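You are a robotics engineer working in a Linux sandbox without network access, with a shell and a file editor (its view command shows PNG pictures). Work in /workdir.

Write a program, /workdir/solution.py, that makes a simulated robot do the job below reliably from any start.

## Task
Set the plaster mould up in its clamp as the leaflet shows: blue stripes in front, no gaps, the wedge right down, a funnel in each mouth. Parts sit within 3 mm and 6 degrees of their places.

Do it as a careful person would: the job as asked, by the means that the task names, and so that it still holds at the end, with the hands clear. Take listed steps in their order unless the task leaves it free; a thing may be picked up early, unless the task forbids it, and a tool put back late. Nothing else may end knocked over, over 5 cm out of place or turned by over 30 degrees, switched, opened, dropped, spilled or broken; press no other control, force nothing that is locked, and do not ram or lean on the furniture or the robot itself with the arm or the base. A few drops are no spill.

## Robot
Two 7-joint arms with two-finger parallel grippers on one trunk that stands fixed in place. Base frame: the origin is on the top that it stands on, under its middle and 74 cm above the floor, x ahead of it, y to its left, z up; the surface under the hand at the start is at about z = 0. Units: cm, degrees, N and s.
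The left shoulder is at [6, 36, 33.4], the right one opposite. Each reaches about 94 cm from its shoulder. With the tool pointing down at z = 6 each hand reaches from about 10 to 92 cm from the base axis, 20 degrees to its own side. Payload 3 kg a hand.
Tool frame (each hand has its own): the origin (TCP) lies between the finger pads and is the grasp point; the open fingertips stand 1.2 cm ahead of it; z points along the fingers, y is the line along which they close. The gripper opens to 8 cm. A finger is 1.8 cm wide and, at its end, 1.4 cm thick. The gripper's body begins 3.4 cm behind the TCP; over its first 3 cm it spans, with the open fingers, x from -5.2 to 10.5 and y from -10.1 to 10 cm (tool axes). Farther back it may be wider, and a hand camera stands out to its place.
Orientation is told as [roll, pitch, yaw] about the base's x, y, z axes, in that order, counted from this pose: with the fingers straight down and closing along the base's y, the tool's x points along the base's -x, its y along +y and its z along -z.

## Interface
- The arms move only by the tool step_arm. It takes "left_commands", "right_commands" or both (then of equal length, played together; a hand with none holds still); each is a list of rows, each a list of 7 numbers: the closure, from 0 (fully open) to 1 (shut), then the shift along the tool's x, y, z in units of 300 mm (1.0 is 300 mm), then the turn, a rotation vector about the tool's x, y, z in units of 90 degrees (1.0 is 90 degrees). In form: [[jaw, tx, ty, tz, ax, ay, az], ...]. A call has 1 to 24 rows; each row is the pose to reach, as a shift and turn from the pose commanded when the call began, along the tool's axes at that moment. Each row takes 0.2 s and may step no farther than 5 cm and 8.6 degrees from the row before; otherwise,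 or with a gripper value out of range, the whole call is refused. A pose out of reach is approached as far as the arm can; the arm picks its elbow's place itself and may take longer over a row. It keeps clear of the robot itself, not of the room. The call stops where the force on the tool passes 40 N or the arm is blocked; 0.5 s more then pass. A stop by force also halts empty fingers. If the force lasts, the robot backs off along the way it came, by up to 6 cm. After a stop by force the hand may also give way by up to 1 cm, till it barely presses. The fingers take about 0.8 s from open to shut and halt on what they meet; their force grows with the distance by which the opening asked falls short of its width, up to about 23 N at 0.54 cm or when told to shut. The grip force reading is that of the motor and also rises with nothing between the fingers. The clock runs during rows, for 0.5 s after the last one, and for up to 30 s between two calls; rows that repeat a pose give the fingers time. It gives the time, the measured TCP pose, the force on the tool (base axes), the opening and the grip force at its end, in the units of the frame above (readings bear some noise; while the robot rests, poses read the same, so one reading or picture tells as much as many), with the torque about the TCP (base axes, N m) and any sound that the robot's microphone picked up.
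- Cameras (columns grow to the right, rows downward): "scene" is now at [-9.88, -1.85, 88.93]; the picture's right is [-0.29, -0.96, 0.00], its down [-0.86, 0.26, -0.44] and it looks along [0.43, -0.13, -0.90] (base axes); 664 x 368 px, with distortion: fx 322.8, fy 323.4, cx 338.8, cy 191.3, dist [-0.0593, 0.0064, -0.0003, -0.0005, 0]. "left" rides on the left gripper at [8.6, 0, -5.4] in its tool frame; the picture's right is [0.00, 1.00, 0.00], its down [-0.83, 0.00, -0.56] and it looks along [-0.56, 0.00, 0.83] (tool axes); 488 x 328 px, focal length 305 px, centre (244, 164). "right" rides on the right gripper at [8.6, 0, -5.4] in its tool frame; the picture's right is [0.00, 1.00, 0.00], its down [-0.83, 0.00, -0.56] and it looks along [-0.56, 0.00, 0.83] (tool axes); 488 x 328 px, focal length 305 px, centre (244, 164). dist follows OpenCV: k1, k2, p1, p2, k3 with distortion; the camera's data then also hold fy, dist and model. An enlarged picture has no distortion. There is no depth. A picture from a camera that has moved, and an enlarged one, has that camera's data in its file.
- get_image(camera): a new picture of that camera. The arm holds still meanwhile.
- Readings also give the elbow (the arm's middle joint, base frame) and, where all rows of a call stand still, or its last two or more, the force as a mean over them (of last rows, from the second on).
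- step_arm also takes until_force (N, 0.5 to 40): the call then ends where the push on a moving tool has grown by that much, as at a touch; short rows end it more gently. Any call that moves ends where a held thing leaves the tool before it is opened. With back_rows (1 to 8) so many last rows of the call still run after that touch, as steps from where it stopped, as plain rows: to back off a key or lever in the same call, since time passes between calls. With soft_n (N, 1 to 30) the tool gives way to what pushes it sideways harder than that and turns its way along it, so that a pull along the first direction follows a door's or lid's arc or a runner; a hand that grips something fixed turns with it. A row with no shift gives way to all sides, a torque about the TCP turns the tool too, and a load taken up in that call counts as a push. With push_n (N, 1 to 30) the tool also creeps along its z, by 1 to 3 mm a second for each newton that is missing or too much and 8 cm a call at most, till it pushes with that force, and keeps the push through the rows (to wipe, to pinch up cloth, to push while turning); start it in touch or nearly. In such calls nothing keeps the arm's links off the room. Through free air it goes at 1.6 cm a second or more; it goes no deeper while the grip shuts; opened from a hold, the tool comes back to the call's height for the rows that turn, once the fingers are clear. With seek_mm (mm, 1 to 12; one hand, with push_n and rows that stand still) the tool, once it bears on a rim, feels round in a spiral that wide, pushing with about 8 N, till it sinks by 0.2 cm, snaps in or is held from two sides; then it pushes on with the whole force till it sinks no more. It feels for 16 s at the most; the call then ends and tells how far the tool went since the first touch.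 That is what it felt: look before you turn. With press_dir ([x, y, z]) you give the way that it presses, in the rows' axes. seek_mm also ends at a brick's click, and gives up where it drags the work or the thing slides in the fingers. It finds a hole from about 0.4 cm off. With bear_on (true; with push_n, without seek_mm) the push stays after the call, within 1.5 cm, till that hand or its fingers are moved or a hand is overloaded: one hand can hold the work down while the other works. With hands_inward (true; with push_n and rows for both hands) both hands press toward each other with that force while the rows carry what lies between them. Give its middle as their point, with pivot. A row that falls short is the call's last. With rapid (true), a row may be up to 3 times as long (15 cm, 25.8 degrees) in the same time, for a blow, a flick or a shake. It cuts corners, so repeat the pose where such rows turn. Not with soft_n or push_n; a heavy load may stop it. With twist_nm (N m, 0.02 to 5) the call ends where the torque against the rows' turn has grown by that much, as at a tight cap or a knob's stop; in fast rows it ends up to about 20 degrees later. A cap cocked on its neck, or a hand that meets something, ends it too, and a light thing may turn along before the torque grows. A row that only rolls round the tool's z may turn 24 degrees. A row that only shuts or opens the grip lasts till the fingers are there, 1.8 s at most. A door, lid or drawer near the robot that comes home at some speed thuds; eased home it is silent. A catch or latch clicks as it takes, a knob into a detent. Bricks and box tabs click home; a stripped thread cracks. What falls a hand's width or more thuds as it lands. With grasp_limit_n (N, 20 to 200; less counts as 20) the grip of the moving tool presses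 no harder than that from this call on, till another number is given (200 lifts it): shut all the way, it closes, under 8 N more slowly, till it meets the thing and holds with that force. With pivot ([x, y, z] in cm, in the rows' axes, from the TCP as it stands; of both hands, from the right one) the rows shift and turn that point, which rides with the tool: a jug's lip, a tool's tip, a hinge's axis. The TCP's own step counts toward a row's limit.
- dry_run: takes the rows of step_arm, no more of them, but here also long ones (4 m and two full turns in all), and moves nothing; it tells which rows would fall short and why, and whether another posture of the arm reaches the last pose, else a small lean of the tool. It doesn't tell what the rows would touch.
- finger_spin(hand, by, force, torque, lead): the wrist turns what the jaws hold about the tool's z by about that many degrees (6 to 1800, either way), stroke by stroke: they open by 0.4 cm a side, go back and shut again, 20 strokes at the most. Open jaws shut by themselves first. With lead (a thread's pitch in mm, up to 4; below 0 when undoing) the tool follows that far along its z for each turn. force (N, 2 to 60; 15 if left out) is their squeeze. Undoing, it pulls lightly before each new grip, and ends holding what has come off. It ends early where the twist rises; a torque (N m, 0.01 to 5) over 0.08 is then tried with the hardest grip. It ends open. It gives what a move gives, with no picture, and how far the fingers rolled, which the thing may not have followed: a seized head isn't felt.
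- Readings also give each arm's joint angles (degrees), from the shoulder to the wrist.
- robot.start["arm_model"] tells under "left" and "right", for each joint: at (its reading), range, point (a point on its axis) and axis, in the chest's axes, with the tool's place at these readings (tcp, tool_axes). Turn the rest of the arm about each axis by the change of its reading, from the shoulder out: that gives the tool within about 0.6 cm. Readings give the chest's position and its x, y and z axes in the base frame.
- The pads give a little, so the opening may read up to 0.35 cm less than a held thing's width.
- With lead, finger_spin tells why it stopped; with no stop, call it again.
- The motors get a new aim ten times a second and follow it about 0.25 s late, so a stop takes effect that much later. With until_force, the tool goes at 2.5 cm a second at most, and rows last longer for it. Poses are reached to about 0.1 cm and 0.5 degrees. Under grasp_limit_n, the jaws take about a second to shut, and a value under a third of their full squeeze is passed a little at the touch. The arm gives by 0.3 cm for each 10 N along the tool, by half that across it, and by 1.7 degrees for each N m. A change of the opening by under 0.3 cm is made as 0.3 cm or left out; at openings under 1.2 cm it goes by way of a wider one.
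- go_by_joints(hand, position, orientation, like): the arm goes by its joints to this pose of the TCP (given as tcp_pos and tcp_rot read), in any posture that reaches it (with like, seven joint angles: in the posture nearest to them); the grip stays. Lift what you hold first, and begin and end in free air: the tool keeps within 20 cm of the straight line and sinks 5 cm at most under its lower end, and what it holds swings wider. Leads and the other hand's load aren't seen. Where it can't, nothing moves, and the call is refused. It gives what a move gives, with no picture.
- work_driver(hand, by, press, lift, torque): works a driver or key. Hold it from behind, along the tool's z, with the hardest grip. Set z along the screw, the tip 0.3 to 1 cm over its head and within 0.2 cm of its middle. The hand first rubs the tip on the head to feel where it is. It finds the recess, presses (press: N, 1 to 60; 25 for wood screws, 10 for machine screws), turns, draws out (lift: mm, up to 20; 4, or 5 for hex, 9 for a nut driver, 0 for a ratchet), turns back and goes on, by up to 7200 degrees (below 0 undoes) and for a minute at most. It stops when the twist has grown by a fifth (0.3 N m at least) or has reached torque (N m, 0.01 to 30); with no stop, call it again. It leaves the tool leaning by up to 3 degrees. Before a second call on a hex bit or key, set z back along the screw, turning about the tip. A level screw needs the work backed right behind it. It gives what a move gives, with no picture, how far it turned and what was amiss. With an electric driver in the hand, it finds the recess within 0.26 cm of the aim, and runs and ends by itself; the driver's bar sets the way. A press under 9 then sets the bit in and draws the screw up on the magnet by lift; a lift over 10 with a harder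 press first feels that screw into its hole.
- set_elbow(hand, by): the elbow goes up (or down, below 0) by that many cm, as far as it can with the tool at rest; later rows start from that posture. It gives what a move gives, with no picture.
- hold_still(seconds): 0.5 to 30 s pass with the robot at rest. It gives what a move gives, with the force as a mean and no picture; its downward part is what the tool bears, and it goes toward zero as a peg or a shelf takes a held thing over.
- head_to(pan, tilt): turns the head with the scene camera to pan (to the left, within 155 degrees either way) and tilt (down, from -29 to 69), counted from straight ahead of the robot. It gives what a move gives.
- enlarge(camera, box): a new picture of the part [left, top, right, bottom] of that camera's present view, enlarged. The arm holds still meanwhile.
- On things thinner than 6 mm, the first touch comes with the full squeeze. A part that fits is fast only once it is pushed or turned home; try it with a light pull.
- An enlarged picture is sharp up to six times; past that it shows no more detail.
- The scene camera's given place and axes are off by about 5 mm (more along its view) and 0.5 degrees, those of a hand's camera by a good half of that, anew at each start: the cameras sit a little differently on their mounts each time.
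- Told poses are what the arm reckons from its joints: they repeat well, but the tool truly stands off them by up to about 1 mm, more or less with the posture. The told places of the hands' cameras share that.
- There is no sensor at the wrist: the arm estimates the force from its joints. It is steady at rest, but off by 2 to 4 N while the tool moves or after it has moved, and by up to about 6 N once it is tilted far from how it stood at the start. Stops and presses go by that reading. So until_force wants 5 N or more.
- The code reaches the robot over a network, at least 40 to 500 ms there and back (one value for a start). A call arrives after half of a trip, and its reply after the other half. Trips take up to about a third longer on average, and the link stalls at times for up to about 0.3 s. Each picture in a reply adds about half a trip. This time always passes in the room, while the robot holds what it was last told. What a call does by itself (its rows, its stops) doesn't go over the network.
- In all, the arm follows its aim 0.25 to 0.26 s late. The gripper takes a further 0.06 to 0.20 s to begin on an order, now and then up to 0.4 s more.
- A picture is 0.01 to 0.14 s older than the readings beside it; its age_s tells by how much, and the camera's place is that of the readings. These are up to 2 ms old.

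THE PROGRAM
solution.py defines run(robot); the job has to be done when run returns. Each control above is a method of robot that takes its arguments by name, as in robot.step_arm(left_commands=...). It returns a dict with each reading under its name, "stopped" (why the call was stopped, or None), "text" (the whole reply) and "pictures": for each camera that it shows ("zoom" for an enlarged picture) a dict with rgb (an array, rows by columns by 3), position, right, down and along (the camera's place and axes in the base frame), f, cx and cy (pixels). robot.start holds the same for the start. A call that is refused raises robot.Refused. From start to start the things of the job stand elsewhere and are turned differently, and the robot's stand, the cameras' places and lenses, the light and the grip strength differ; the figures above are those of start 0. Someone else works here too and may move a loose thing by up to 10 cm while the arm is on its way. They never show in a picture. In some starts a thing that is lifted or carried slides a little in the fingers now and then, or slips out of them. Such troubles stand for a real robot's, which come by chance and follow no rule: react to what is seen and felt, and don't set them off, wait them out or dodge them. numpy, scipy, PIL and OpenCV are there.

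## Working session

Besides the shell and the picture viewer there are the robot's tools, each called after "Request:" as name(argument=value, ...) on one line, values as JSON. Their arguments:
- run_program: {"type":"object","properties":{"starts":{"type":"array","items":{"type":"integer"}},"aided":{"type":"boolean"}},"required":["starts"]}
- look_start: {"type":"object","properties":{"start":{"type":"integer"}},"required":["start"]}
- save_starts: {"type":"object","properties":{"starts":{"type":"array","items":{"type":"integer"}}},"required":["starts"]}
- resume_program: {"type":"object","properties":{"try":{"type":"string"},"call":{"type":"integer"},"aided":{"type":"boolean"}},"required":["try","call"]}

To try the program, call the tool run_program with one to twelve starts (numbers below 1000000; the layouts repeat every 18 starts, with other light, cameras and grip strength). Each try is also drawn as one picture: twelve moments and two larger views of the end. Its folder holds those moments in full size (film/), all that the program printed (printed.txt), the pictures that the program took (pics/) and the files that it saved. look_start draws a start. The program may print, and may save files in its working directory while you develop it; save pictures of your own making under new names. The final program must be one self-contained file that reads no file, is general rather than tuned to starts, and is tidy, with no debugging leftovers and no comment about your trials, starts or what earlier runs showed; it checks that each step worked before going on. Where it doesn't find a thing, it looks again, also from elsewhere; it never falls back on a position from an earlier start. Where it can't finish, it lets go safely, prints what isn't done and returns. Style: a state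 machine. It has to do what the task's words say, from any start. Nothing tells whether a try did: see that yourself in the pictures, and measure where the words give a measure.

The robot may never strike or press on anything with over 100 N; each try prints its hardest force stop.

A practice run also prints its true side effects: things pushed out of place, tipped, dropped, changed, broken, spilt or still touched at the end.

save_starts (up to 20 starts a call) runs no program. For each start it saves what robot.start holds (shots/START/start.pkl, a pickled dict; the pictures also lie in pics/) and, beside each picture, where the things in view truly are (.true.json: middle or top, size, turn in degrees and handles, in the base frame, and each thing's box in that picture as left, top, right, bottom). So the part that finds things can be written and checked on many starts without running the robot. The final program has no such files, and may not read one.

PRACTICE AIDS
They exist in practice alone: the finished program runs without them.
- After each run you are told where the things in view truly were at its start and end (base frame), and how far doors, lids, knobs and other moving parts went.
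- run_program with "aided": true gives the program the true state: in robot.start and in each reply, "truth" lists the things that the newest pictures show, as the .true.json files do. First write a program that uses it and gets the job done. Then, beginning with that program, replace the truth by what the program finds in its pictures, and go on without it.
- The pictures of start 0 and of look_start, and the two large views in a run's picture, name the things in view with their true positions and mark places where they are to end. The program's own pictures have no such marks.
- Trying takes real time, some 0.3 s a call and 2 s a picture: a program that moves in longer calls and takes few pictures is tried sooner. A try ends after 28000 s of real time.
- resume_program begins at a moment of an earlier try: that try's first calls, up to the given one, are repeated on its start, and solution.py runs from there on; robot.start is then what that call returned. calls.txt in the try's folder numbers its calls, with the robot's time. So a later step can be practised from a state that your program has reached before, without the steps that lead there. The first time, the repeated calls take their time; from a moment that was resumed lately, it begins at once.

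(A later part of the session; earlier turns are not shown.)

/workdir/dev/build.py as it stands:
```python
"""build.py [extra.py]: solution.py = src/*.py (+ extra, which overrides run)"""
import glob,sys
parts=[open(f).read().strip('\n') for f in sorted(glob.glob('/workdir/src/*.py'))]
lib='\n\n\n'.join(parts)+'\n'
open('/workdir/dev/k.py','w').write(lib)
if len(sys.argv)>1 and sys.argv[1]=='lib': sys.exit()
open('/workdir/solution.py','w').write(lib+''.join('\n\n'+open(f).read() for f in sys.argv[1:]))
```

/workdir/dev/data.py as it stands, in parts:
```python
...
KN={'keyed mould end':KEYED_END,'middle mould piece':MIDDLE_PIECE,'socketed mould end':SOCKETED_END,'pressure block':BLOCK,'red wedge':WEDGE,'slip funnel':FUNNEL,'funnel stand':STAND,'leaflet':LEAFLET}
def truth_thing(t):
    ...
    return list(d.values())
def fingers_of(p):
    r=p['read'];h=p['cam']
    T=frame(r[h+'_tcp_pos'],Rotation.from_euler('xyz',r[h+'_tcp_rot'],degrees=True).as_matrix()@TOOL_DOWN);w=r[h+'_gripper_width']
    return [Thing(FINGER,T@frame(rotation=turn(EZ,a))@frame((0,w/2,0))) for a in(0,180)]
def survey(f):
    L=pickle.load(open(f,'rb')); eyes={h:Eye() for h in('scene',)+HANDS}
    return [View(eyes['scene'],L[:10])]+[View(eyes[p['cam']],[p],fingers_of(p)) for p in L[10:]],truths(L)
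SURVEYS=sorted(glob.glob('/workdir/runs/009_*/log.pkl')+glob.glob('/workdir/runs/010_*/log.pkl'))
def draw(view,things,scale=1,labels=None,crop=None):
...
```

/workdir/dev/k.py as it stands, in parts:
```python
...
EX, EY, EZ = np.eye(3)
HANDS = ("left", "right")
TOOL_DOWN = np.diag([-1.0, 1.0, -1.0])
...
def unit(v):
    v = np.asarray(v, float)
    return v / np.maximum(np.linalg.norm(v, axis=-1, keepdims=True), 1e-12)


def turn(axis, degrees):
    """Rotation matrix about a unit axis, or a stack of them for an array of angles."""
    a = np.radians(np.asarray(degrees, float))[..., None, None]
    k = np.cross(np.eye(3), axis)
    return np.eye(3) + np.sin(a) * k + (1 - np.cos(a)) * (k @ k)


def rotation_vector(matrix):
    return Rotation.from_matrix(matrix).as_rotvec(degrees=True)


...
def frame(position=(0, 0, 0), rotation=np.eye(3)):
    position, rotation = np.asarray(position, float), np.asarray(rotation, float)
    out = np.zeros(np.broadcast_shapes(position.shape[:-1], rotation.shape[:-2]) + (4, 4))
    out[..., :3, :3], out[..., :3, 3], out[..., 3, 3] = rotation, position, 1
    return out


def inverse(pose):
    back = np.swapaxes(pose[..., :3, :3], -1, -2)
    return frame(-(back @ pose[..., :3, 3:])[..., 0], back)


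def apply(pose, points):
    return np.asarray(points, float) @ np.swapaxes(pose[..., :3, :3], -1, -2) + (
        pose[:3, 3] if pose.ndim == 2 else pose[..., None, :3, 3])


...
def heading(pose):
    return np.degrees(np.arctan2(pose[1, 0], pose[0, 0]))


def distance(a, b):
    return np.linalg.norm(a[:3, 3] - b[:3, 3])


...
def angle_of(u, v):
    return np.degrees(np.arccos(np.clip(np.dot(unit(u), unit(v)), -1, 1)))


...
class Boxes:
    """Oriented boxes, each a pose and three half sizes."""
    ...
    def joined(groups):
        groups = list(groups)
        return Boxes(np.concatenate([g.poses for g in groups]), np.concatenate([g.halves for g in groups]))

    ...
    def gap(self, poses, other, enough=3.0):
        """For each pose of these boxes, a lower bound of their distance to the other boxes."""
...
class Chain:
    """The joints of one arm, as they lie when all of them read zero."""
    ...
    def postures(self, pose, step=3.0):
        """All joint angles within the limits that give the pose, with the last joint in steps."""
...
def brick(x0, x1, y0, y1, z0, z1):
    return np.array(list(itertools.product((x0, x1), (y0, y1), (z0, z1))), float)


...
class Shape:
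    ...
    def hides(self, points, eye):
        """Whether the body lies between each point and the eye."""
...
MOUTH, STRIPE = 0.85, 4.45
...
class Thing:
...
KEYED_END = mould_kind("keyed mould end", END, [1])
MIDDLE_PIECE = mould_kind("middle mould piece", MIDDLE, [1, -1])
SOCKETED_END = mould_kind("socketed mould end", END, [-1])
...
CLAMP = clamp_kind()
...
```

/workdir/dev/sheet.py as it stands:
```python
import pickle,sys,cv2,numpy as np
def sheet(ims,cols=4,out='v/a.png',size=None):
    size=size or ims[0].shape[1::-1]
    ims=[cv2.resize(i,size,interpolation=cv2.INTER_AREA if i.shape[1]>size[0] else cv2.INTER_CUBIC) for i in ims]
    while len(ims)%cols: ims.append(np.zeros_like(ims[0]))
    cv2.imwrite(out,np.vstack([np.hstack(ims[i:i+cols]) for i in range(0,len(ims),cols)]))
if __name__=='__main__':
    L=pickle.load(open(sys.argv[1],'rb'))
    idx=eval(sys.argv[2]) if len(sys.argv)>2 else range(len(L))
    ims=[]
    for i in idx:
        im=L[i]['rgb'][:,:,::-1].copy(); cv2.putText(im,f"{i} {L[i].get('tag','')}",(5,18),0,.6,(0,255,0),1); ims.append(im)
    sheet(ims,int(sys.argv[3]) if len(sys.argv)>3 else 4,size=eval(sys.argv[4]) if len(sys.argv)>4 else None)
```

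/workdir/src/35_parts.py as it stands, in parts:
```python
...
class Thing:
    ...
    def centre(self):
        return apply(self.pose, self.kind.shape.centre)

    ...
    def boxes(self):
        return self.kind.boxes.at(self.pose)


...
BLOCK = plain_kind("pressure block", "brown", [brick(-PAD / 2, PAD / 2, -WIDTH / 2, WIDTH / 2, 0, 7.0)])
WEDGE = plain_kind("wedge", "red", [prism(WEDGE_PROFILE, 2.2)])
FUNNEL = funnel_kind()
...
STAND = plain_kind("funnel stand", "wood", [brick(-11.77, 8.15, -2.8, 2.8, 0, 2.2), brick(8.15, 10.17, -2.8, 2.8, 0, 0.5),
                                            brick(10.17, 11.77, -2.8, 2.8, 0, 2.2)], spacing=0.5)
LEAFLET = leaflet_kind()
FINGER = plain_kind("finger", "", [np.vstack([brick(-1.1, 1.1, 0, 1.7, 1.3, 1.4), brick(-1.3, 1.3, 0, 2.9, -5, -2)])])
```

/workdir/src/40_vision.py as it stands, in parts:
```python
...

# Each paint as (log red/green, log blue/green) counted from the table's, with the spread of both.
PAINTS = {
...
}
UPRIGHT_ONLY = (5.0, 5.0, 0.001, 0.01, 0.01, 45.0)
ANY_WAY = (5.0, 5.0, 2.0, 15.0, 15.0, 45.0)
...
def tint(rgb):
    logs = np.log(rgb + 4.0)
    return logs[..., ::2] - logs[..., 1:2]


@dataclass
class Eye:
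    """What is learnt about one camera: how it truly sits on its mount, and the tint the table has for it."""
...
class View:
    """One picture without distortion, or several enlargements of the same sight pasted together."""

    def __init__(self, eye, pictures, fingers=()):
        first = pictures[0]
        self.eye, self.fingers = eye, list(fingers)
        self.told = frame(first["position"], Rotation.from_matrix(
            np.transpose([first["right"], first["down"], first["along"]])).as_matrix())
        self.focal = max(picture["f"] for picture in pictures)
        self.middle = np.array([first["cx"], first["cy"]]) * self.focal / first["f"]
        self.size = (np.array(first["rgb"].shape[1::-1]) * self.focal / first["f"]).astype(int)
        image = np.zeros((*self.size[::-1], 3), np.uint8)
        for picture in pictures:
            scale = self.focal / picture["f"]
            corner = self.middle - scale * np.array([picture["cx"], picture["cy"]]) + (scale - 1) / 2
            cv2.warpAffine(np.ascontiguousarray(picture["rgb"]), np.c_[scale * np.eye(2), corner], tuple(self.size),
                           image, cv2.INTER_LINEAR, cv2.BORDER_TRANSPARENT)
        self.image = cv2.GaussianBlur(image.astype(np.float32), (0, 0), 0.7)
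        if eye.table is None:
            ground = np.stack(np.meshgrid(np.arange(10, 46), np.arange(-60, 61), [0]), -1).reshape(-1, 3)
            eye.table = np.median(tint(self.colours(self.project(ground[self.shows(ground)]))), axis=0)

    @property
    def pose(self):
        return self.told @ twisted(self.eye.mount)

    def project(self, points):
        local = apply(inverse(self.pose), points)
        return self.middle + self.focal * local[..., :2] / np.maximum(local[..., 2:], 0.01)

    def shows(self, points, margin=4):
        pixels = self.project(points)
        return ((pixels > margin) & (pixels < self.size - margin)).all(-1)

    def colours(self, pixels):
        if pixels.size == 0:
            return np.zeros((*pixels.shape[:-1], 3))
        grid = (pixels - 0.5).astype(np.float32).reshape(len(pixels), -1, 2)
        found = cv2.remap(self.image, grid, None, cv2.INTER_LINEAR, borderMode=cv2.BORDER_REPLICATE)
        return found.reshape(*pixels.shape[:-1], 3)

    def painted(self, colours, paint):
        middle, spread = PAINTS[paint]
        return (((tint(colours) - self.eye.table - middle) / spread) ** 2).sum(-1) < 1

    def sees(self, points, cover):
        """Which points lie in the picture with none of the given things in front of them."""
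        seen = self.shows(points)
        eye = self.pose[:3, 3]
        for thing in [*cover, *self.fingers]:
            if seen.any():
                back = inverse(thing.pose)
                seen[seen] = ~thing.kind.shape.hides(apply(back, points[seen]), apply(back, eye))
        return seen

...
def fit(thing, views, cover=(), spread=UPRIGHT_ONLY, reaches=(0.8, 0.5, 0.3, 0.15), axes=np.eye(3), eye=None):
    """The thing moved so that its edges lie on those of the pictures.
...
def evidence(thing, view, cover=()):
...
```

```bash
cd /workdir && python3 - <<'EOF'
import re
s=open('src/40_vision.py').read()
a=s.index('# Each paint'); b=s.index('UPRIGHT_ONLY')
s=s[:a]+'''# Each paint as ranges of redness and of warmth, both counted from the table's.
PAINTS = {
    "cream": ((-0.17, 0.09), (-0.45, -0.06)),
    "paper": ((-0.12, 0.12), (-0.50, -0.14)),
    "slate": ((-0.20, 0.16), (-1.00, -0.36)),
    "wood": ((-0.50, -0.06), (0.04, 0.75)),
    "brown": ((-0.22, 0.22), (0.14, 1.30)),
    "red": ((0.30, 1.80), (0.25, 2.20)),
    "yellow": ((-2.00, -0.28), (0.45, 2.40)),
    "blue": ((-0.35, 0.50), (-2.80, -0.60)),
}
'''+s[b:]
s=s.replace('''    logs = np.log(rgb + 4.0)
    return logs[..., ::2] - logs[..., 1:2]
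''','''    """Redness (red and blue against green), warmth (red against blue) and lightness, as logarithms."""
    return np.log(rgb + 4.0) @ np.array([[1, 1, 0], [-2, 0, 1], [1, -1, 0]], np.float32)
''')
s=s.replace('''        middle, spread = PAINTS[paint]
        return (((tint(colours) - self.eye.table - middle) / spread) ** 2).sum(-1) < 1
''','''        shade = (tint(colours) - self.eye.table)[..., :2]
        low, high = np.transpose(PAINTS[paint])
        return ((shade > low) & (shade < high)).all(-1)
''')
open('src/40_vision.py','w').write(s)
EOF
python3 dev/build.py lib; cd dev; cat > c2.py <<'EOF'
from data import *
S={}
CL={19:(39.4,5.6),34:(39.4,5.6)}
import json
for f in SURVEYS:
    s=int(f.split('start')[1].split('/')[0])
    V,T=survey(f)
    for c in('scene','left','right'):
        T+=[t for t in json.load(open(f'../shots/{s%18}/pics/000_{c}.true.json'))['things'] if t['name'] in('leaflet','funnel stand') and not any(o['name']==t['name'] and abs(o['centre'][1]-t['centre'][1])<2 for o in T)]
    th=[x for x in map(truth_thing,T) if x]
    if s in CL: th.append(Thing(CLAMP,frame((*CL[s],0),turn(EZ,-90))))
    for vi,v in enumerate(V):
        for t in th:
            cover=[o for o in th if o is not t]
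            if not v.shows(t.centre): continue
            g=fit(t,[v],cover,reaches=(1.2,.8,.5,.3,.15)); e=evidence(g,v,cover)
            if e.in_sight<.4: continue
            S.setdefault(('ev',t.kind.name),[]).append([e.edges,e.paint,distance(g.pose,t.pose)])
            if e.edges<.45: continue
            sh=t.kind.shape;P=apply(g.pose,sh.skin);N=sh.skin_normals@g.pose[:3,:3].T
            ok=((N*unit(v.pose[:3,3]-P)).sum(1)>.2)&v.sees(P,[g]+cover)
            for top in(0,1):
                m=ok&((N[:,2]>.7)==top)
                if m.sum()>10: S.setdefault((t.kind.colour,top),[]).extend(tint(v.colours(v.project(P[m])))-v.eye.table)
            if t.kind in(KEYED_END,MIDDLE_PIECE,SOCKETED_END):
                P=apply(g.pose,[(x,-2.8,STRIPE) for x in(-1,-.5,0,.5,1)]); c=-g.pose[:3,1]@unit(v.pose[:3,3]-P[0])
                if c>.15 and v.sees(P,cover).all(): S.setdefault(('blue',int(c>.3)),[]).extend(tint(v.colours(v.project(P)))-v.eye.table)
        G=np.stack(np.meshgrid(np.arange(18,46.),np.arange(-30,25.),[0]),-1).reshape(-1,3);G=G[v.sees(G,th)]
        if len(G)>300 and s in CL: S.setdefault(('table',0),[]).extend((tint(v.colours(v.project(G)))-v.eye.table))
for k in sorted(S,key=str):
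    a=np.array(S[k]); print(k,len(a),*[np.percentile(a[:,i],[3,15,50,85,97]) for i in range(a.shape[1])])
EOF
python3 c2.py
```

```text
('blue', 0) 105 [-0.01  0.01  0.04  0.08  0.12] [-0.44 -0.37 -0.29 -0.19 -0.12] [-0.46 -0.34 -0.07  0.25  0.33]
('blue', 1) 165 [0.05 0.08 0.14 0.19 0.24] [-1.06 -0.69 -0.48 -0.32 -0.27] [-0.95 -0.79 -0.26  0.12  0.32]
('brown', 0) 4970 [-0.15 -0.1  -0.02  0.07  0.2 ] [0.21 0.6  0.77 0.95 1.13] [-1.75 -1.41 -1.02 -0.63 -0.37]
('brown', 1) 2094 [-0.    0.02  0.04  0.07  0.09] [0.15 0.2  0.25 0.3  0.37] [-0.34 -0.17 -0.02  0.12  0.22]
('cream', 0) 19306 [-0.08 -0.06 -0.03 -0.01  0.04] [-0.3  -0.21 -0.16 -0.08 -0.02] [-0.55 -0.25  0.05  0.29  0.46]
('cream', 1) 11951 [-0.07 -0.04 -0.02 -0.01 -0.  ] [-0.33 -0.28 -0.25 -0.22 -0.2 ] [0.55 0.63 0.73 0.81 0.88]
('ev', 'clamp') 4 [0.7  0.72 0.78 0.83 0.84] [0.91 0.92 0.97 0.99 0.99] [0.23 0.28 0.49 0.88 1.03]
('ev', 'funnel stand') 17 [0.7  0.77 0.94 0.99 1.  ] [0.74 0.82 0.88 0.95 0.96] [0.23 0.26 0.39 0.57 0.75]
('ev', 'funnel') 180 [0.51 0.71 0.84 0.93 0.98] [0.62 0.82 0.88 0.93 0.97] [0.06 0.13 0.29 0.47 0.67]
('ev', 'keyed mould end') 42 [0.44 0.82 0.91 0.96 0.99] [0.68 0.9  0.98 1.   1.  ] [0.11 0.18 0.44 0.68 0.95]
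('ev', 'leaflet') 15 [0.36 0.44 0.52 0.58 0.58] [0.76 0.88 0.92 0.94 0.95] [0.16 0.32 0.57 0.81 0.83]
('ev', 'middle mould piece') 116 [0.45 0.79 0.89 0.97 0.99] [0.65 0.9  1.   1.   1.  ] [0.11 0.17 0.39 0.67 1.  ]
('ev', 'pressure block') 38 [0.69 0.83 0.92 0.97 1.  ] [0.89 0.95 0.99 1.   1.  ] [0.1  0.21 0.45 0.76 1.09]
('ev', 'socketed mould end') 37 [0.74 0.8  0.92 0.98 1.  ] [0.61 0.93 0.99 1.   1.  ] [0.14 0.22 0.4  0.67 1.06]
('ev', 'wedge') 42 [0.69 0.79 0.95 1.   1.  ] [0.75 0.82 0.98 1.   1.  ] [0.08 0.21 0.41 0.56 1.03]
('paper', 0) 3246 [-0.2  -0.03 -0.    0.01  0.08] [-0.42 -0.31 -0.28 -0.22  0.17] [-0.55  0.14  0.65  0.79  0.87]
('red', 0) 3925 [-0.09  0.21  0.55  0.78  1.  ] [0.18 0.78 1.17 1.43 1.59] [-1.88 -1.41 -1.03 -0.6  -0.16]
('red', 1) 4211 [0.45 0.51 0.55 0.6  0.65] [0.36 0.42 0.51 0.63 0.79] [-0.35 -0.17 -0.    0.07  0.21]
('slate', 0) 218 [-0.04 -0.01  0.01  0.04  0.07] [-0.54 -0.52 -0.47 -0.31  0.1 ] [-0.96 -0.81 -0.44 -0.04  0.19]
('slate', 1) 512 [-0.01  0.    0.01  0.03  0.04] [-0.5  -0.49 -0.47 -0.45 -0.41] [-0.38  0.01  0.21  0.4   0.44]
('table', 0) 7324 [-0.23 -0.04  0.    0.02  0.04] [-0.12 -0.05  0.    0.1   0.38] [-0.46 -0.19  0.02  0.19  0.56]
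('wood', 0) 568 [-0.33 -0.28 -0.22 -0.17 -0.12] [0.18 0.28 0.41 0.57 0.72] [-0.97 -0.62 -0.27 -0.02  0.2 ]
('wood', 1) 1661 [-0.83 -0.38 -0.14 -0.11 -0.08] [0.06 0.1  0.2  0.48 1.12] [-0.64 -0.06  0.29  0.54  0.7 ]
('yellow', 0) 8855 [-1.57 -1.16 -0.71 -0.42 -0.19] [0.26 0.49 0.82 1.37 1.88] [-0.36 -0.15  0.13  0.4   0.6 ]
('yellow', 1) 21274 [-1.87 -1.5  -0.99 -0.53 -0.31] [0.25 0.54 1.18 1.82 2.22] [-0.86 -0.31 -0.01  0.37  0.63]
```

```bash
cd /workdir && python3 - <<'EOF'
s=open('src/40_vision.py').read()
s=s.replace('''    "cream": ((-0.17, 0.09), (-0.45, -0.06)),''','''    "cream": ((-0.14, 0.08), (-0.42, -0.05)),''')
s=s.replace('''((-0.20, 0.16), (-1.00, -0.36))''','''((-0.12, 0.14), (-0.80, -0.33))''')
s=s.replace('''((-2.00, -0.28), (0.45, 2.40))''','''((-2.60, -0.28), (0.22, 2.80))''')
s=s.replace('''    "blue": ((-0.35, 0.50), (-2.80, -0.60)),
''','')
s=s.replace("def __init__(self, eye, pictures, fingers=()):","def __init__(self, eye, pictures, robot_balls):")
s=s.replace("self.eye, self.fingers = eye, list(fingers)","self.eye, self.robot_balls = eye, robot_balls")
s=s.replace('''        """Which points lie in the picture with none of the given things in front of them."""
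        seen = self.shows(points)
        eye = self.pose[:3, 3]
        for thing in [*cover, *self.fingers]:
''','''        """Which points lie in the picture with neither the robot nor the given things in front of them."""
        eye = self.pose[:3, 3]
        rays, balls = points - eye, self.robot_balls[:, :3] - eye
        nearest = np.clip(rays @ balls.T / (rays * rays).sum(1, keepdims=True), 0, 1)[..., None] * rays[:, None]
        seen = self.shows(points) & (np.linalg.norm(nearest - balls, axis=2) > self.robot_balls[:, 3]).all(1)
        for thing in cover:
''')
s=s.replace("self.project(ground[self.shows(ground)])","self.project(ground[self.sees(ground, ())])")
s=s.replace("np.arange(10, 46), np.arange(-60, 61), [0])","np.arange(10, 46), np.arange(-60, 61, 2), [0.0])")
open('src/40_vision.py','w').write(s)
s=open('src/35_parts.py').read()
s=s[:s.index('FINGER =')]
open('src/35_parts.py','w').write(s)
EOF
cat > src/45_finding.py <<'EOF'
# ---------------------------------------------------------------- finding things

CELL, DIRECTIONS = 0.25, 12
TABLE = np.array([(-4.0, 72.0), (-100.0, 100.0)])


def resting(kind, up, base=0.0):
    """Pose of a thing with the given direction of its own upward, its centre over the origin and its foot at base."""
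    up = unit(up)
    rotation = turn(unit(np.cross(up, EZ)) if abs(up[2]) < 1 else EX, angle_of(up, EZ))
    x, y, _ = rotation @ kind.shape.centre
    return frame((-x, -y, base - (kind.shape.corners @ rotation[2]).min()), rotation)


class Template:
    """The level outline by which a thing that rests one way up is known from above."""

    def __init__(self, kind, up=EZ, base=0.0, level=None, band=0.8, yaws=(0, 360), most=6):
        self.kind, self.pose, self.most, shape = kind, resting(kind, up, base), most, kind.shape
        points, skin, rotation = apply(self.pose, shape.points), apply(self.pose, shape.skin), self.pose[:3, :3]
        tangents, upward = shape.tangents @ rotation.T, shape.normals @ rotation[2]
        above = apply(inverse(self.pose), (0, -1, 500))
        on_top = (shape.skin_normals @ rotation[2] > 0.3) & ~shape.hides(shape.skin, above)
        self.level = np.median(skin[on_top, 2]) if level is None else level
        edge = (upward.max(1) > 0.05) & (shape.sharp | (upward.min(1) <= 0.05)) & ~shape.hides(shape.points, above)
        edge = self.spread(edge & (np.abs(points[:, 2] - self.level) < band) & (np.abs(tangents[:, 2]) < 0.95), 50)
        self.outline, self.slopes = points[edge, :2], np.degrees(np.arctan2(tangents[edge, 1], tangents[edge, 0]))
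        self.inside = skin[self.spread(on_top & (np.abs(skin[:, 2] - self.level) < band), 16), :2]
        self.radius = np.linalg.norm(self.outline, axis=1).max()
        self.yaws = np.arange(*yaws, min(12.0, 36 / self.radius))

    @staticmethod
    def spread(mask, count):
        chosen = np.flatnonzero(mask)
        return chosen[np.linspace(0, len(chosen) - 1, min(count, len(chosen))).astype(int)]

    def flatten(self, view, area):
        """The picture as it lies on this template's level, and the place of each of its cells."""
        xs, ys = (np.arange(low - self.radius - 1, high + self.radius + 1, CELL) for low, high in area)
        places = np.stack(np.meshgrid(xs, ys, [self.level], indexing="ij"), -1)[:, :, 0]
        pixels = view.project(places)
        steps = [np.gradient(pixels, axis=axis) / 4 for axis in (0, 1)]
        flat = sum(view.colours(pixels + a * steps[0] + b * steps[1]) for a in (-1, 1) for b in (-1, 1)) / 4
        return flat, view.shows(places), places

    def match(self, view, area):
        """Likely poses within the area, the best first."""
        flat, shown, places = self.flatten(view, area)
        paint = (view.painted(flat, self.kind.colour) & shown).astype(np.uint8)
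        if paint.sum() < 20:
            return []
        gx, gy = (cv2.Sobel(flat, -1, *order) / 4 / np.sqrt(flat.mean(2, keepdims=True) / 100 + 0.1) for order in ((0, 1), (1, 0)))
        xx, xy, yy = (gx * gx).sum(2), (gx * gy).sum(2), (gy * gy).sum(2)
        angles = np.radians(np.arange(DIRECTIONS) * 180 / DIRECTIONS).astype(np.float32)
        across = [np.sqrt(np.abs(xx * s * s - 2 * xy * s * c + yy * c * c)) for s, c in zip(np.sin(angles), np.cos(angles))]
        strength = [np.clip((across[i] - 1.6 * across[i - DIRECTIONS // 2] - 3) / 4, 0, 5) for i in range(DIRECTIONS)]
        answers = [np.rint((a + cv2.dilate(a, None)) / 2).astype(np.uint8) for a in strength]
        margin = int(self.radius / CELL) + 2
        rows, columns = np.array(paint.shape) - 2 * margin

        def window(image, offset):
            i, j = margin + np.rint(offset / CELL).astype(int)
            return image[i:i + rows, j:j + columns]

        best, best_yaw = np.zeros((rows, columns), np.uint16), np.zeros((rows, columns))
        for yaw in self.yaws:
            spin = turn(EZ, yaw)[:2, :2].T
            directions = np.rint((self.slopes + yaw) * DIRECTIONS / 180).astype(int) % DIRECTIONS
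            edges = sum(window(answers[d], offset) for d, offset in zip(directions, self.outline @ spin))
            score = edges.astype(np.uint16) * sum(window(paint, offset) for offset in self.inside @ spin)
            best_yaw[score > best] = yaw
            best = np.maximum(best, score)
        share = best / (5 * len(self.outline) * len(self.inside))
        peaks, poses = np.argwhere((best == cv2.dilate(best, np.ones((7, 7)))) & (share > 0.2)), []
        for i, j in sorted(peaks, key=lambda peak: -share[tuple(peak)])[:200]:
            pose = frame((*places[i + margin, j + margin, :2], 0), turn(EZ, best_yaw[i, j])) @ self.pose
            if all(distance(pose, other) > 1 for other in poses):
                poses.append(pose)
        return poses


FACING = (-140, -40)
WEDGE_SLANT = unit((10.4, 0, -1.29))
FIXTURES = [Template(LEAFLET, level=1.0, band=2.5, yaws=FACING, most=8),
            Template(CLAMP, level=1.4, band=1.1, yaws=FACING, most=3), Template(STAND, most=3)]
PARTS = [
    Template(MIDDLE_PIECE, yaws=(0, 180), most=8), Template(KEYED_END, most=10), Template(BLOCK, yaws=(0, 180), most=3),
    Template(WEDGE, base=0.5, most=2), Template(WEDGE, -WEDGE_SLANT, most=2), Template(FUNNEL, base=0.9, yaws=(0, 1), most=8),
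    Template(FUNNEL, (0.92, 0, 0.39), level=1.8, band=1.8, most=4),
    Template(MIDDLE_PIECE, EX, most=2), Template(MIDDLE_PIECE, EY, yaws=(0, 180), most=2), Template(MIDDLE_PIECE, -EZ, yaws=(0, 180), most=2),
    Template(KEYED_END, EX, most=2), Template(KEYED_END, -EX, yaws=(0, 180), most=2), Template(KEYED_END, EY, yaws=(0, 180), most=2),
    Template(KEYED_END, -EZ, yaws=(0, 180), most=2), Template(BLOCK, EX, yaws=(0, 180), most=2), Template(BLOCK, EY, yaws=(0, 180), most=2),
    Template(WEDGE, EY, most=2), Template(WEDGE, -EY, most=2), Template(FUNNEL, -EZ, level=1.0, band=1.2, yaws=(0, 1), most=3),
]


def spun(thing, axis, degrees, about=None):
    """The thing turned about an axis of the base frame, by default through its centre."""
    point = frame(thing.centre if about is None else about)
    return Thing(thing.kind, point @ frame(rotation=turn(axis, degrees)) @ inverse(point) @ thing.pose)


def overlap(thing, others, allowed=0.6):
    return bool(others) and thing.kind.boxes.gap(thing.pose, Boxes.joined(o.boxes for o in others))[0] < -allowed


def explained(thing, view, others):
    """Share of the thing's place in the picture that one of the others fills already."""
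    eye = view.pose[:3, 3]
    behind = eye + 3 * (apply(thing.pose, thing.kind.shape.skin[::4]) - eye)
    return max((o.kind.shape.hides(apply(inverse(o.pose), behind), apply(inverse(o.pose), eye)).mean() for o in others), default=0)


def discover(view, templates, area, known):
    """Things in the area that the picture shows besides the known ones, each with its score."""
    candidates = []
    for template in templates:
        guesses = (Thing(template.kind, pose) for pose in template.match(view, area))
        guesses = (g for g in guesses if not overlap(g, known, 1.2) and view.sees(apply(g.pose, g.kind.shape.corners), known).any())
        for guess in itertools.islice(guesses, template.most):
            for twin in [guess, spun(guess, EZ, 180)] if guess.kind in (WEDGE, STAND) else [guess]:
                twin = fit(twin, [view], known, reaches=(1.0, 0.5, 0.25) if twin.kind.shape.radius > 8 else (0.5, 0.25))
                candidates.append((evidence(twin, view, known).score, twin))
    found = []
    for score, thing in sorted(candidates, key=lambda pair: -pair[0]):
        others = [*known, *(other for _, other in found)]
        alike = [other for other in others if other.kind.colour == thing.kind.colour]
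        if score > 0.3 and not overlap(thing, [o for o in others if o.kind is not STAND]) and explained(thing, view, alike) < 0.5:
            found.append((evidence(thing, view, others).score, thing))
    return [(score, thing) for score, thing in found if score > 0.45]
EOF
cat > src/25_body.py <<'EOF'
# ---------------------------------------------------------------- the robot's own body

def finger_balls(tool, width):
    balls = np.array([(0, side * (width / 2 + out), z, radius) for side in (-1, 1)
                      for out, z, radius in ((0.8, 0.5, 1.35), (0.8, -0.7, 1.35), (1.4, -2.2, 1.8), (1.4, -3.8, 2.0))])
    return np.c_[apply(tool, balls[:, :3]), balls[:, 3]]


def arm_balls(chain, angles):
    """Balls (x, y, z, radius) that cover an arm from its shoulder to its flange, for a stack of postures."""
    links = chain.links(angles)
    elbow, wrist = (apply(links[..., i, :, :], chain.points[i][None]) for i in (3, 4))
    flange = apply(links[..., 6, :, :] @ chain.tool, [(0, 0, -16), (0, 0, -23)])
    upper = chain.shoulder + np.array([[0.25], [0.5], [0.75], [1.0]]) * (elbow - chain.shoulder)
    fore = elbow + np.array([[0.2], [0.4], [0.6], [0.8], [1.0]]) * (wrist - elbow)
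    centres = np.concatenate([upper, fore, flange], -2)
    radii = np.array([8.0, 8.0, 9.0, 10.0, 9.0, 8.0, 9.5, 10.5, 9.0, 6.0, 7.5])
    return np.concatenate([centres, np.broadcast_to(radii[:, None], (*centres.shape[:-1], 1))], -1)


def base_balls(chain):
    x, y, z = chain.shoulder
    return np.array([(x, y, 4, 9.0), (x - 8, y, 4, 10.0), (x, y, 13, 7.5), (x, y, 22, 8.0), (x, y, z, 12.0)])
EOF
python3 dev/build.py lib; cd dev; python3 - <<'EOF'
s=open('data.py').read()
a=s.index('def fingers_of');b=s.index('def survey')
s=s[:a]+'''D0=pickle.load(open('/workdir/shots/10/start.pkl','rb'))
CH={h:Chain(D0['arm_model'][h],frame(D0['chest position'],np.transpose(D0['chest axes']))) for h in HANDS}
def balls_of(p):
    r=p['read'];out=[]
    for h in HANDS:
        T=frame(r[h+'_tcp_pos'],Rotation.from_euler('xyz',r[h+'_tcp_rot'],degrees=True).as_matrix()@TOOL_DOWN)
        out+=[finger_balls(T,r[h+'_gripper_width']),arm_balls(CH[h],np.array(r[h+'_joint angles'])),base_balls(CH[h])]
    return np.vstack(out)
'''+s[b:]
s=s.replace("View(eyes['scene'],L[:10])","View(eyes['scene'],L[:10],balls_of(L[0]))").replace('fingers_of','balls_of')
open('data.py','w').write(s)
EOF
cat > d1.py <<'EOF'
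from data import *
def one(f):
    V,T=survey(f); lines=[];ims=[]
    for vi in eval(sys.argv[1]):
        v=V[vi];t0=time.time(); known=[];sc=[]
        for group in [[t] for t in FIXTURES]+[PARTS]:
            for s,t in discover(v,group,TABLE,known): known.append(t);sc.append(s)
        line=f'{f[-14:-8]} v{vi} {time.time()-t0:.1f}s '; used=set(); good=[]
        for s,t in zip(sc,known):
            if t.kind in(LEAFLET,CLAMP,STAND): line+=f'{t.kind.name[:7]}({t.centre[0]:.1f},{t.centre[1]:.1f},{heading(t.pose):.0f}){s:.2f} ';continue
            m=[i for i,x in enumerate(T) if KN.get(x['name'].replace('socketed','keyed')) is t.kind and np.linalg.norm(t.centre[:2]-x['centre'][:2])<2.5 and abs(np.degrees(np.arccos(t.pose[2,2].clip(-1,1)))-x['tilt'])<15]
            if m and m[0] not in used: used.add(m[0]);good.append(s)
            else: line+=f'FALSE {t.kind.name[:6]}{t.centre}up{t.pose[2,:3].round(1)}{s:.2f} '
        line+=f'min {min(good,default=0):.2f} '
        for i,x in enumerate(T):
            if i not in used and KN.get(x['name']) not in(None,LEAFLET,STAND) and v.sees(np.array([x['centre']]),()).all(): line+=f"MISS {x['name'][:6]}{x['centre']} "
        lines.append(line); ims.append(draw(v,known,labels=[f'{s:.2f}' for s in sc]))
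        cv2.imwrite(f'../v/d_{f.split("start")[1].split("/")[0]}_{vi}.png',ims[-1])
    return '\n'.join(lines)
from multiprocessing import Pool
with Pool(2) as p:
    for r in p.imap(one,SURVEYS): print(r)
EOF
time OMP_NUM_THREADS=1 python3 d1.py "[0]"
```

```text
start0 v0 8.0s leaflet(62.3,61.3,-91)0.49 leaflet(61.8,-20.4,-90)0.46 clamp(39.2,-17.2,-91)0.65 funnel (28.9,-20.8,91)0.56 FALSE funnel[49.95 75.35  1.38]up[0.9 0.  0.4]0.56 min 0.79 MISS red we[28.9, -30.9, 5.7] MISS slip f[28.6, -12.0, 2.9] MISS slip f[28.6, -16.6, 2.9] MISS slip f[28.7, -21.2, 2.9] MISS slip f[28.8, -25.8, 2.9] 
start4 v0 8.7s leaflet(61.7,-43.4,-91)0.61 leaflet(61.7,32.2,-91)0.59 clamp(38.8,-45.3,-90)0.64 funnel (24.9,-38.3,-73)0.49 FALSE funnel[49.34 45.92  1.38]up[ 0.9 -0.   0.4]0.63 FALSE funnel[24.97 17.61  2.9 ]up[-0. -0.  1.]0.58 FALSE funnel[46.51 44.3   2.9 ]up[0. 0. 1.]0.50 min 0.78 MISS slip f[22.9, -29.7, 2.9] MISS slip f[24.1, -34.2, 2.9] MISS slip f[25.2, -38.6, 2.9] 
tart19 v0 9.8s clamp(39.8,-5.1,-90)0.70 funnel (28.4,-5.8,-90)0.88 FALSE keyed [21.1 26.9  3.9]up[-0. -0. -1.]0.99 FALSE keyed [ 48.   -76.19   2.8 ]up[-0.  1.  0.]0.61 FALSE middle[ 53.87 -20.49   2.8 ]up[0. 1. 0.]0.56 FALSE keyed [ 57.49 -18.01   3.9 ]up[0. 0. 1.]0.60 FALSE funnel[ 31.3  -79.25   1.38]up[ 0.9 -0.   0.4]0.51 min 0.78 MISS socket[20.2, 26.0, 3.9] MISS slip f[27.5, -2.1, 2.9] MISS slip f[27.5, -6.7, 2.9] MISS slip f[27.5, -11.3, 2.9] 
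tart20 v0 9.6s leaflet(59.0,-98.5,-90)0.50 clamp(38.6,3.2,-90)0.61 funnel (26.4,1.5,111)0.65 FALSE pressu[46.16 -2.17  1.  ]up[ 1. -0.  0.]0.80 FALSE keyed [ 46.73 -67.29   2.8 ]up[-0.  1.  0.]0.58 FALSE funnel[51.44 93.61  2.  ]up[-0. -0. -1.]0.51 min 0.79 MISS pressu[45.4, -1.7, 3.5] MISS red we[30.6, -8.4, 5.7] MISS slip f[23.9, 9.2, 2.9] MISS slip f[25.5, 4.9, 2.9] MISS slip f[27.1, 0.6, 2.9] MISS slip f[28.8, -3.7, 2.9] 
tart21 v0 8.8s leaflet(72.1,-4.4,-88)0.66 leaflet(62.2,68.6,-91)0.45 clamp(39.5,-10.3,-90)0.88 funnel (27.6,-11.0,-90)0.70 FALSE keyed [61.68  1.15  3.9 ]up[0. 0. 1.]0.64 FALSE keyed [60.79 -9.2   3.9 ]up[ 0. -0.  1.]0.56 FALSE keyed [55.27 -1.84  2.8 ]up[-0.  1. -0.]0.64 FALSE middle[ 59.28 -15.83   2.8 ]up[0. 1. 0.]0.50 FALSE funnel[48.48 80.09  2.9 ]up[0. 0. 1.]0.45 min 0.79 MISS slip f[27.5, -7.1, 2.9] MISS slip f[27.5, -11.7, 2.9] MISS slip f[27.5, -16.3, 2.9] 
tart23 v0 8.9s leaflet(73.2,-0.2,-92)0.69 leaflet(61.4,72.4,-90)0.46 clamp(38.8,-5.7,-92)0.53 funnel (30.0,2.5,-97)0.82 FALSE keyed [ 46.07 -79.66   1.5 ]up[-1. -0. -0.]0.55 FALSE funnel[51.72 86.3   2.  ]up[ 0. -0. -1.]0.49 min 0.86 MISS slip f[31.2, 11.3, 2.9] MISS slip f[30.7, 6.7, 2.9] MISS slip f[30.2, 2.1, 2.9] MISS slip f[29.7, -2.4, 2.9] 
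tart24 v0 9.5s leaflet(58.4,-17.6,-100)0.49 clamp(39.0,-5.7,-90)0.59 funnel (27.2,-3.6,104)0.77 FALSE keyed [ 47.27 -79.49   1.5 ]up[ 1.  0. -0.]0.58 FALSE funnel[47.46 82.95  2.9 ]up[0. 0. 1.]0.52 min 0.72 MISS slip f[26.0, 0.7, 2.9] MISS slip f[27.0, -3.8, 2.9] MISS slip f[28.1, -8.3, 2.9] 
tart25 v0 8.0s leaflet(60.6,65.9,-92)0.61 leaflet(61.7,-7.1,-89)0.52 clamp(39.3,-10.8,-88)0.63 funnel (30.7,-23.4,-87)0.57 FALSE keyed [36.81 12.57  3.9 ]up[ 0.  0. -1.]0.97 FALSE keyed [ 47.62 -85.38   1.5 ]up[1. 0. 0.]0.58 FALSE pressu[ 37.2  -95.94   1.  ]up[ 1. -0. -0.]0.52 FALSE funnel[47.33 79.18  2.9 ]up[-0.  0.  1.]0.51 min 0.65 MISS keyed [36.8, 12.5, 3.9] MISS red we[30.9, -35.0, 5.7] MISS slip f[30.3, -20.8, 2.9] MISS slip f[30.5, -25.4, 2.9] MISS slip f[30.7, -30.0, 2.9] 
tart26 v0 10.1s leaflet(61.6,-8.7,-90)0.50 clamp(38.4,-5.7,-89)0.69 funnel (28.4,-6.2,-94)0.55 FALSE keyed [ 47.14 -80.11   1.5 ]up[-1. -0. -0.]0.48 min 0.50 MISS slip f[29.5, 0.9, 2.9] MISS slip f[29.1, -3.7, 2.9] MISS slip f[28.7, -8.3, 2.9] MISS slip f[28.5, -12.8, 2.9] 
tart27 v0 10.0s leaflet(66.6,-98.3,-40)0.57 clamp(34.5,-13.0,-88)0.53 funnel (24.9,-14.5,-78)0.70 FALSE middle[ 51.75 -11.82   2.8 ]up[0. 1. 0.]0.74 FALSE keyed [ 42.53 -85.36   1.5 ]up[ 1. -0.  0.]0.58 FALSE funnel[42.12 78.94  2.9 ]up[-0.  0.  1.]0.50 min 0.83 MISS slip f[23.5, -10.0, 2.9] MISS slip f[24.4, -14.5, 2.9] MISS slip f[25.4, -19.0, 2.9] 
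tart29 v0 8.9s leaflet(60.3,11.8,-98)0.54 leaflet(59.4,-98.9,-91)0.53 clamp(40.3,4.1,-91)0.91 funnel (24.0,-0.3,73)0.68 FALSE keyed [ 47.44 -67.43   2.8 ]up[-0.  1.  0.]0.61 FALSE middle[ 44.34 -67.36   2.8 ]up[-0.  1.  0.]0.53 FALSE funnel[51.26 97.23  1.38]up[0.9 0.  0.4]0.48 min 0.81 MISS red we[20.6, -9.9, 5.7] MISS slip f[24.6, 3.8, 2.9] MISS slip f[23.3, -0.6, 2.9] MISS slip f[22.0, -5.0, 2.9] 
tart31 v0 8.4s leaflet(71.0,0.2,-90)0.64 leaflet(60.6,70.9,-90)0.50 clamp(39.3,-6.2,-90)0.95 funnel (29.4,-12.9,-83)0.95 FALSE keyed [47.32 -0.14  3.9 ]up[-0.  0. -1.]0.86 FALSE keyed [ 47.34 -78.27   2.8 ]up[-0.  1.  0.]0.47 min 0.80 MISS keyed [47.5, -0.2, 3.9] MISS slip f[29.0, -8.2, 2.9] MISS slip f[29.6, -12.7, 2.9] MISS slip f[30.2, -17.3, 2.9] 
tart32 v0 9.2s leaflet(67.3,98.4,-140)0.60 clamp(33.9,-6.4,-90)0.84 funnel (23.0,-7.1,-89)0.60 FALSE keyed [53.61 -8.21  3.9 ]up[ 0. -0.  1.]0.67 FALSE funnel[16.15  7.35  2.  ]up[-0. -0. -1.]0.59 FALSE keyed [ 47.47 -10.6    2.8 ]up[ 0.  1. -0.]0.55 FALSE middle[ 41.32 -77.51   2.8 ]up[-0.  1.  0.]0.46 FALSE funnel[42.26 83.86  2.9 ]up[0. 0. 1.]0.46 FALSE middle[ 68.   -31.87   3.9 ]up[-0.  0. -1.]0.45 min 0.79 MISS slip f[15.8, 7.7, 2.0] MISS slip f[23.3, -2.1, 2.9] MISS slip f[23.4, -6.7, 2.9] MISS slip f[23.4, -11.3, 2.9] 
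tart34 v0 7.9s clamp(39.2,-6.2,-90)0.55 funnel (27.2,-6.6,-84)0.80 FALSE keyed [63.01 -2.02  3.9 ]up[0. 0. 1.]0.61 FALSE keyed [ 46.58 -79.57   1.5 ]up[-1. -0. -0.]0.61 min 0.85 MISS pressu[18.0, -13.1, 3.5] MISS slip f[26.4, -1.8, 2.9] MISS slip f[26.9, -6.4, 2.9] MISS slip f[27.4, -11.0, 2.9] 
real	1m7.797s
user	2m11.420s
sys	0m0.892s
```

```bash
cd /workdir && python3 -c "
import cv2,numpy as np
a=cv2.imread('v/d_21_0.png');b=cv2.imread('v/d_20_0.png');print(a.shape,b.shape)
f=lambda a:cv2.resize(a[int(a.shape[0]*.08):int(a.shape[0]*.62),int(a.shape[1]*.25):int(a.shape[1]*.75)],(950,570))
cv2.imwrite('v/a.png',np.hstack([f(a),f(b)]))"
```

```text
(1194, 2143, 3) (1231, 2210, 3)
```

View /workdir/v/a.png

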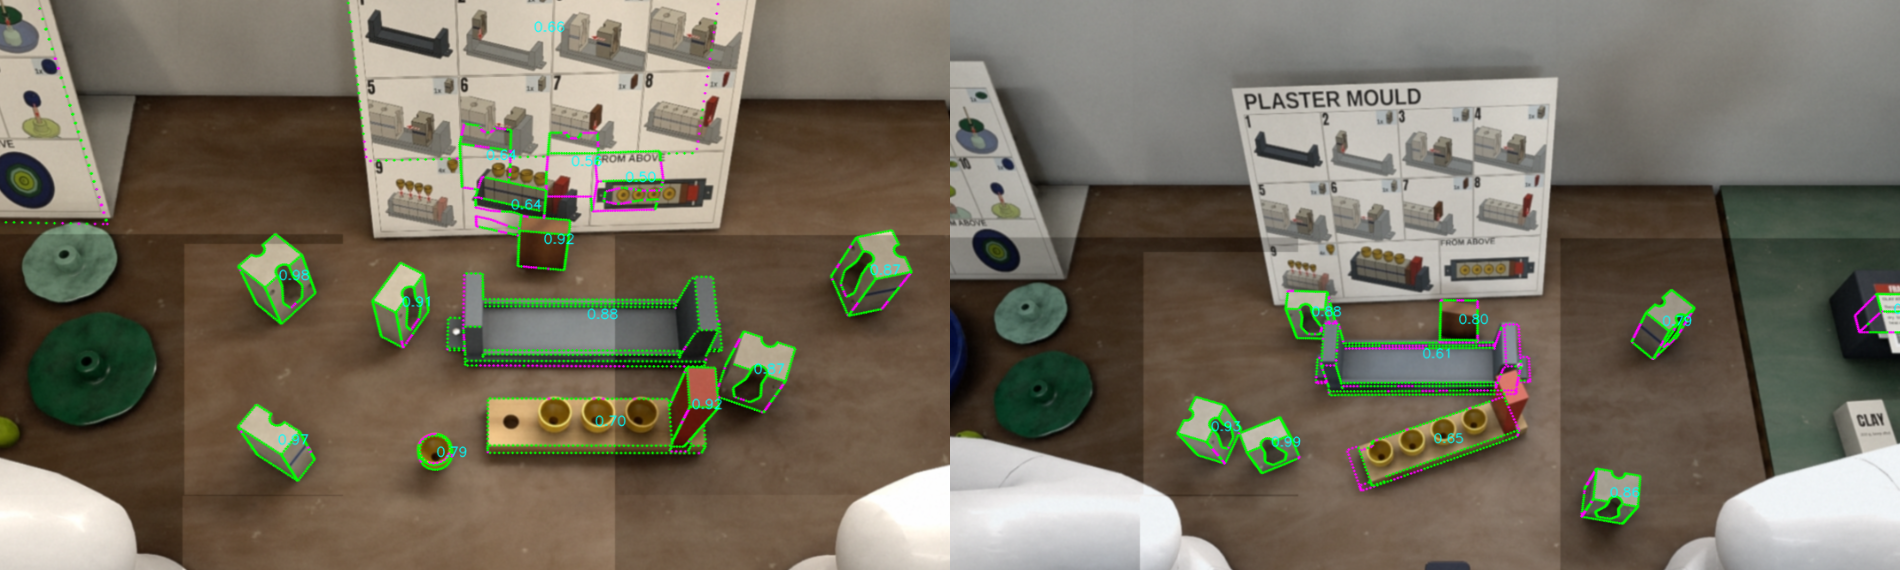

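```bash
cd /workdir && python3 - <<'EOF'
s=open('src/40_vision.py').read()
a=s.index('# Each paint'); b=s.index('UPRIGHT_ONLY')
s=s[:a]+'''# Each paint as ranges of its tint, counted from the table's.
PAINTS = {
    "cream": ((-0.14, 0.08), (-0.42, -0.05), (-0.25, 0.0)),
    "paper": ((-0.12, 0.12), (-0.50, -0.14), (-0.30, -0.05)),
    "slate": ((-0.12, 0.14), (-0.80, -0.33), (-0.40, -0.15)),
    "wood": ((-0.50, -0.06), (0.04, 0.75), (-0.10, 0.22)),
    "brown": ((-0.22, 0.22), (0.14, 1.30), (0.07, 0.70)),
    "red": ((0.30, 1.80), (0.25, 2.20), (0.30, 2.00)),
    "yellow": ((-2.60, -0.28), (0.22, 2.80), (-0.07, 0.45)),
}
'''+s[b:]
a=s.index('    """Redness'); b=s.index('@dataclass\nclass Eye')
s=s[:a]+'''    """Logarithms of red and blue against green, of red against blue, and of red against green."""
    return np.log(rgb + 4.0) @ np.array([[1, 1, 1], [-2, 0, -1], [1, -1, 0]], np.float32)


'''+s[b:]
s=s.replace("(tint(colours) - self.eye.table)[..., :2]","tint(colours) - self.eye.table")
a=s.index('        image = np.zeros('); b=s.index('        if eye.table is None')
s=s[:a]+'''        image = self.enlarged(first)
        for picture in pictures[1:]:
            tile = self.enlarged(picture)
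            inside = cv2.erode((tile.min(2) > 0).astype(np.uint8), None, iterations=2) > 0
            image[inside] = tile[inside] * np.median(image[inside][::50] / tile[inside][::50], axis=0)
        self.image = cv2.GaussianBlur(image, (0, 0), 0.7)
'''+s[b:]
s=s.replace('''    @property
    def pose(self):
        return self.told''','''    def enlarged(self, picture):
        scale = self.focal / picture["f"]
        corner = self.middle - scale * np.array([picture["cx"], picture["cy"]]) + (scale - 1) / 2
        return cv2.warpAffine(picture["rgb"].astype(np.float32) + 0.5, np.c_[scale * np.eye(2), corner], tuple(self.size))

    @property
    def pose(self):
        return self.told''')
open('src/40_vision.py','w').write(s)
EOF
python3 dev/build.py lib; cd dev; cat > c3.py <<'EOF'
from data import *
import json
for f in SURVEYS[3:9]:
    s=int(f.split('start')[1].split('/')[0])
    L=pickle.load(open(f,'rb'));V,T=survey(f);v=V[0]
    w=v.enlarged(L[0]); r=[]
    for p in L[1:10:2]:
        t=v.enlarged(p);m=cv2.erode((t.min(2)>0).astype('uint8'),None,iterations=2)>0
        r.append(np.median(w[m][::50]/t[m][::50],axis=0))
    print(*r)
    for t in json.load(open(f'../shots/{s%18}/pics/000_scene.true.json'))['things']:
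        if t['name']=='leaflet':
            a=truth_thing(t);g=fit(a,[v],spread=(1,1,1,10,1,3),reaches=(2,1.5,1,.5,.3));print('  ',(inverse(a.pose)@g.pose)[:3,3],rotation_vector((inverse(a.pose)@g.pose)[:3,:3]),evidence(g,v))
            im=draw(v,[g],crop=apply(g.pose,brick(-26,26,-5,20,0,30)))
cv2.imwrite('../v/a.png',im)
EOF
python3 c3.py
```

```text
[0.96 0.96 0.96] [0.96 0.96 0.96] [0.95 0.95 0.95] [1.26 1.27 1.28] [1.26 1.27 1.29]
   [ 0.44 -0.45  0.35] [-4.37 -1.   -1.68] Evidence(edges=np.float32(0.89893615), paint=np.float64(0.9165228362957175), in_sight=np.float64(1.0))
[0.95 0.95 0.94] [0.95 0.95 0.95] [0.95 0.94 0.94] [1.24 1.25 1.26] [1.2  1.21 1.22]
   [-0.25 -0.16  0.74] [-2.77 -1.6  -0.12] Evidence(edges=np.float32(0.34149364), paint=np.float64(0.9131418721135622), in_sight=np.float64(1.0))
[0.9 0.9 0.9] [0.9  0.9  0.89] [0.9  0.9  0.88] [1.21 1.22 1.24] [1.18 1.19 1.21]
   [-0.02 -0.75  1.06] [-2.79 -0.19  0.9 ] Evidence(edges=np.float32(0.34519064), paint=np.float64(0.9196654074701808), in_sight=np.float64(1.0))
[0.98 0.98 0.98] [0.98 0.98 0.98] [0.98 0.98 0.97] [1.26 1.27 1.29] [1.23 1.24 1.26]
   [-0.33 -0.2   0.56] [-0.97 -3.94 -2.77] Evidence(edges=np.float32(0.5011961), paint=np.float64(0.8946375372902597), in_sight=np.float64(1.0))
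   [ 0.73 -0.98  0.98] [-3.24 -0.63 -0.27] Evidence(edges=np.float32(0.993007), paint=np.float64(0.7574970661801713), in_sight=np.float64(0.8978132527621896))
[0.94 0.94 0.94] [0.94 0.94 0.94] [0.94 0.93 0.93] [1.27 1.29 1.32] [1.22 1.24 1.27]
   [-0.06  0.15  0.29] [-1.22 -4.24 -2.41] Evidence(edges=np.float32(0.46207145), paint=np.float64(0.9197618309631732), in_sight=np.float64(1.0))
[0.92 0.92 0.92] [0.92 0.92 0.92] [0.92 0.91 0.9 ] [1.27 1.29 1.31] [1.2  1.22 1.24]
   [-0.35 -1.04  1.11] [-4.39  0.83  2.54] Evidence(edges=np.float32(0.8356164), paint=np.float64(0.9386758562166251), in_sight=np.float64(1.0))
```

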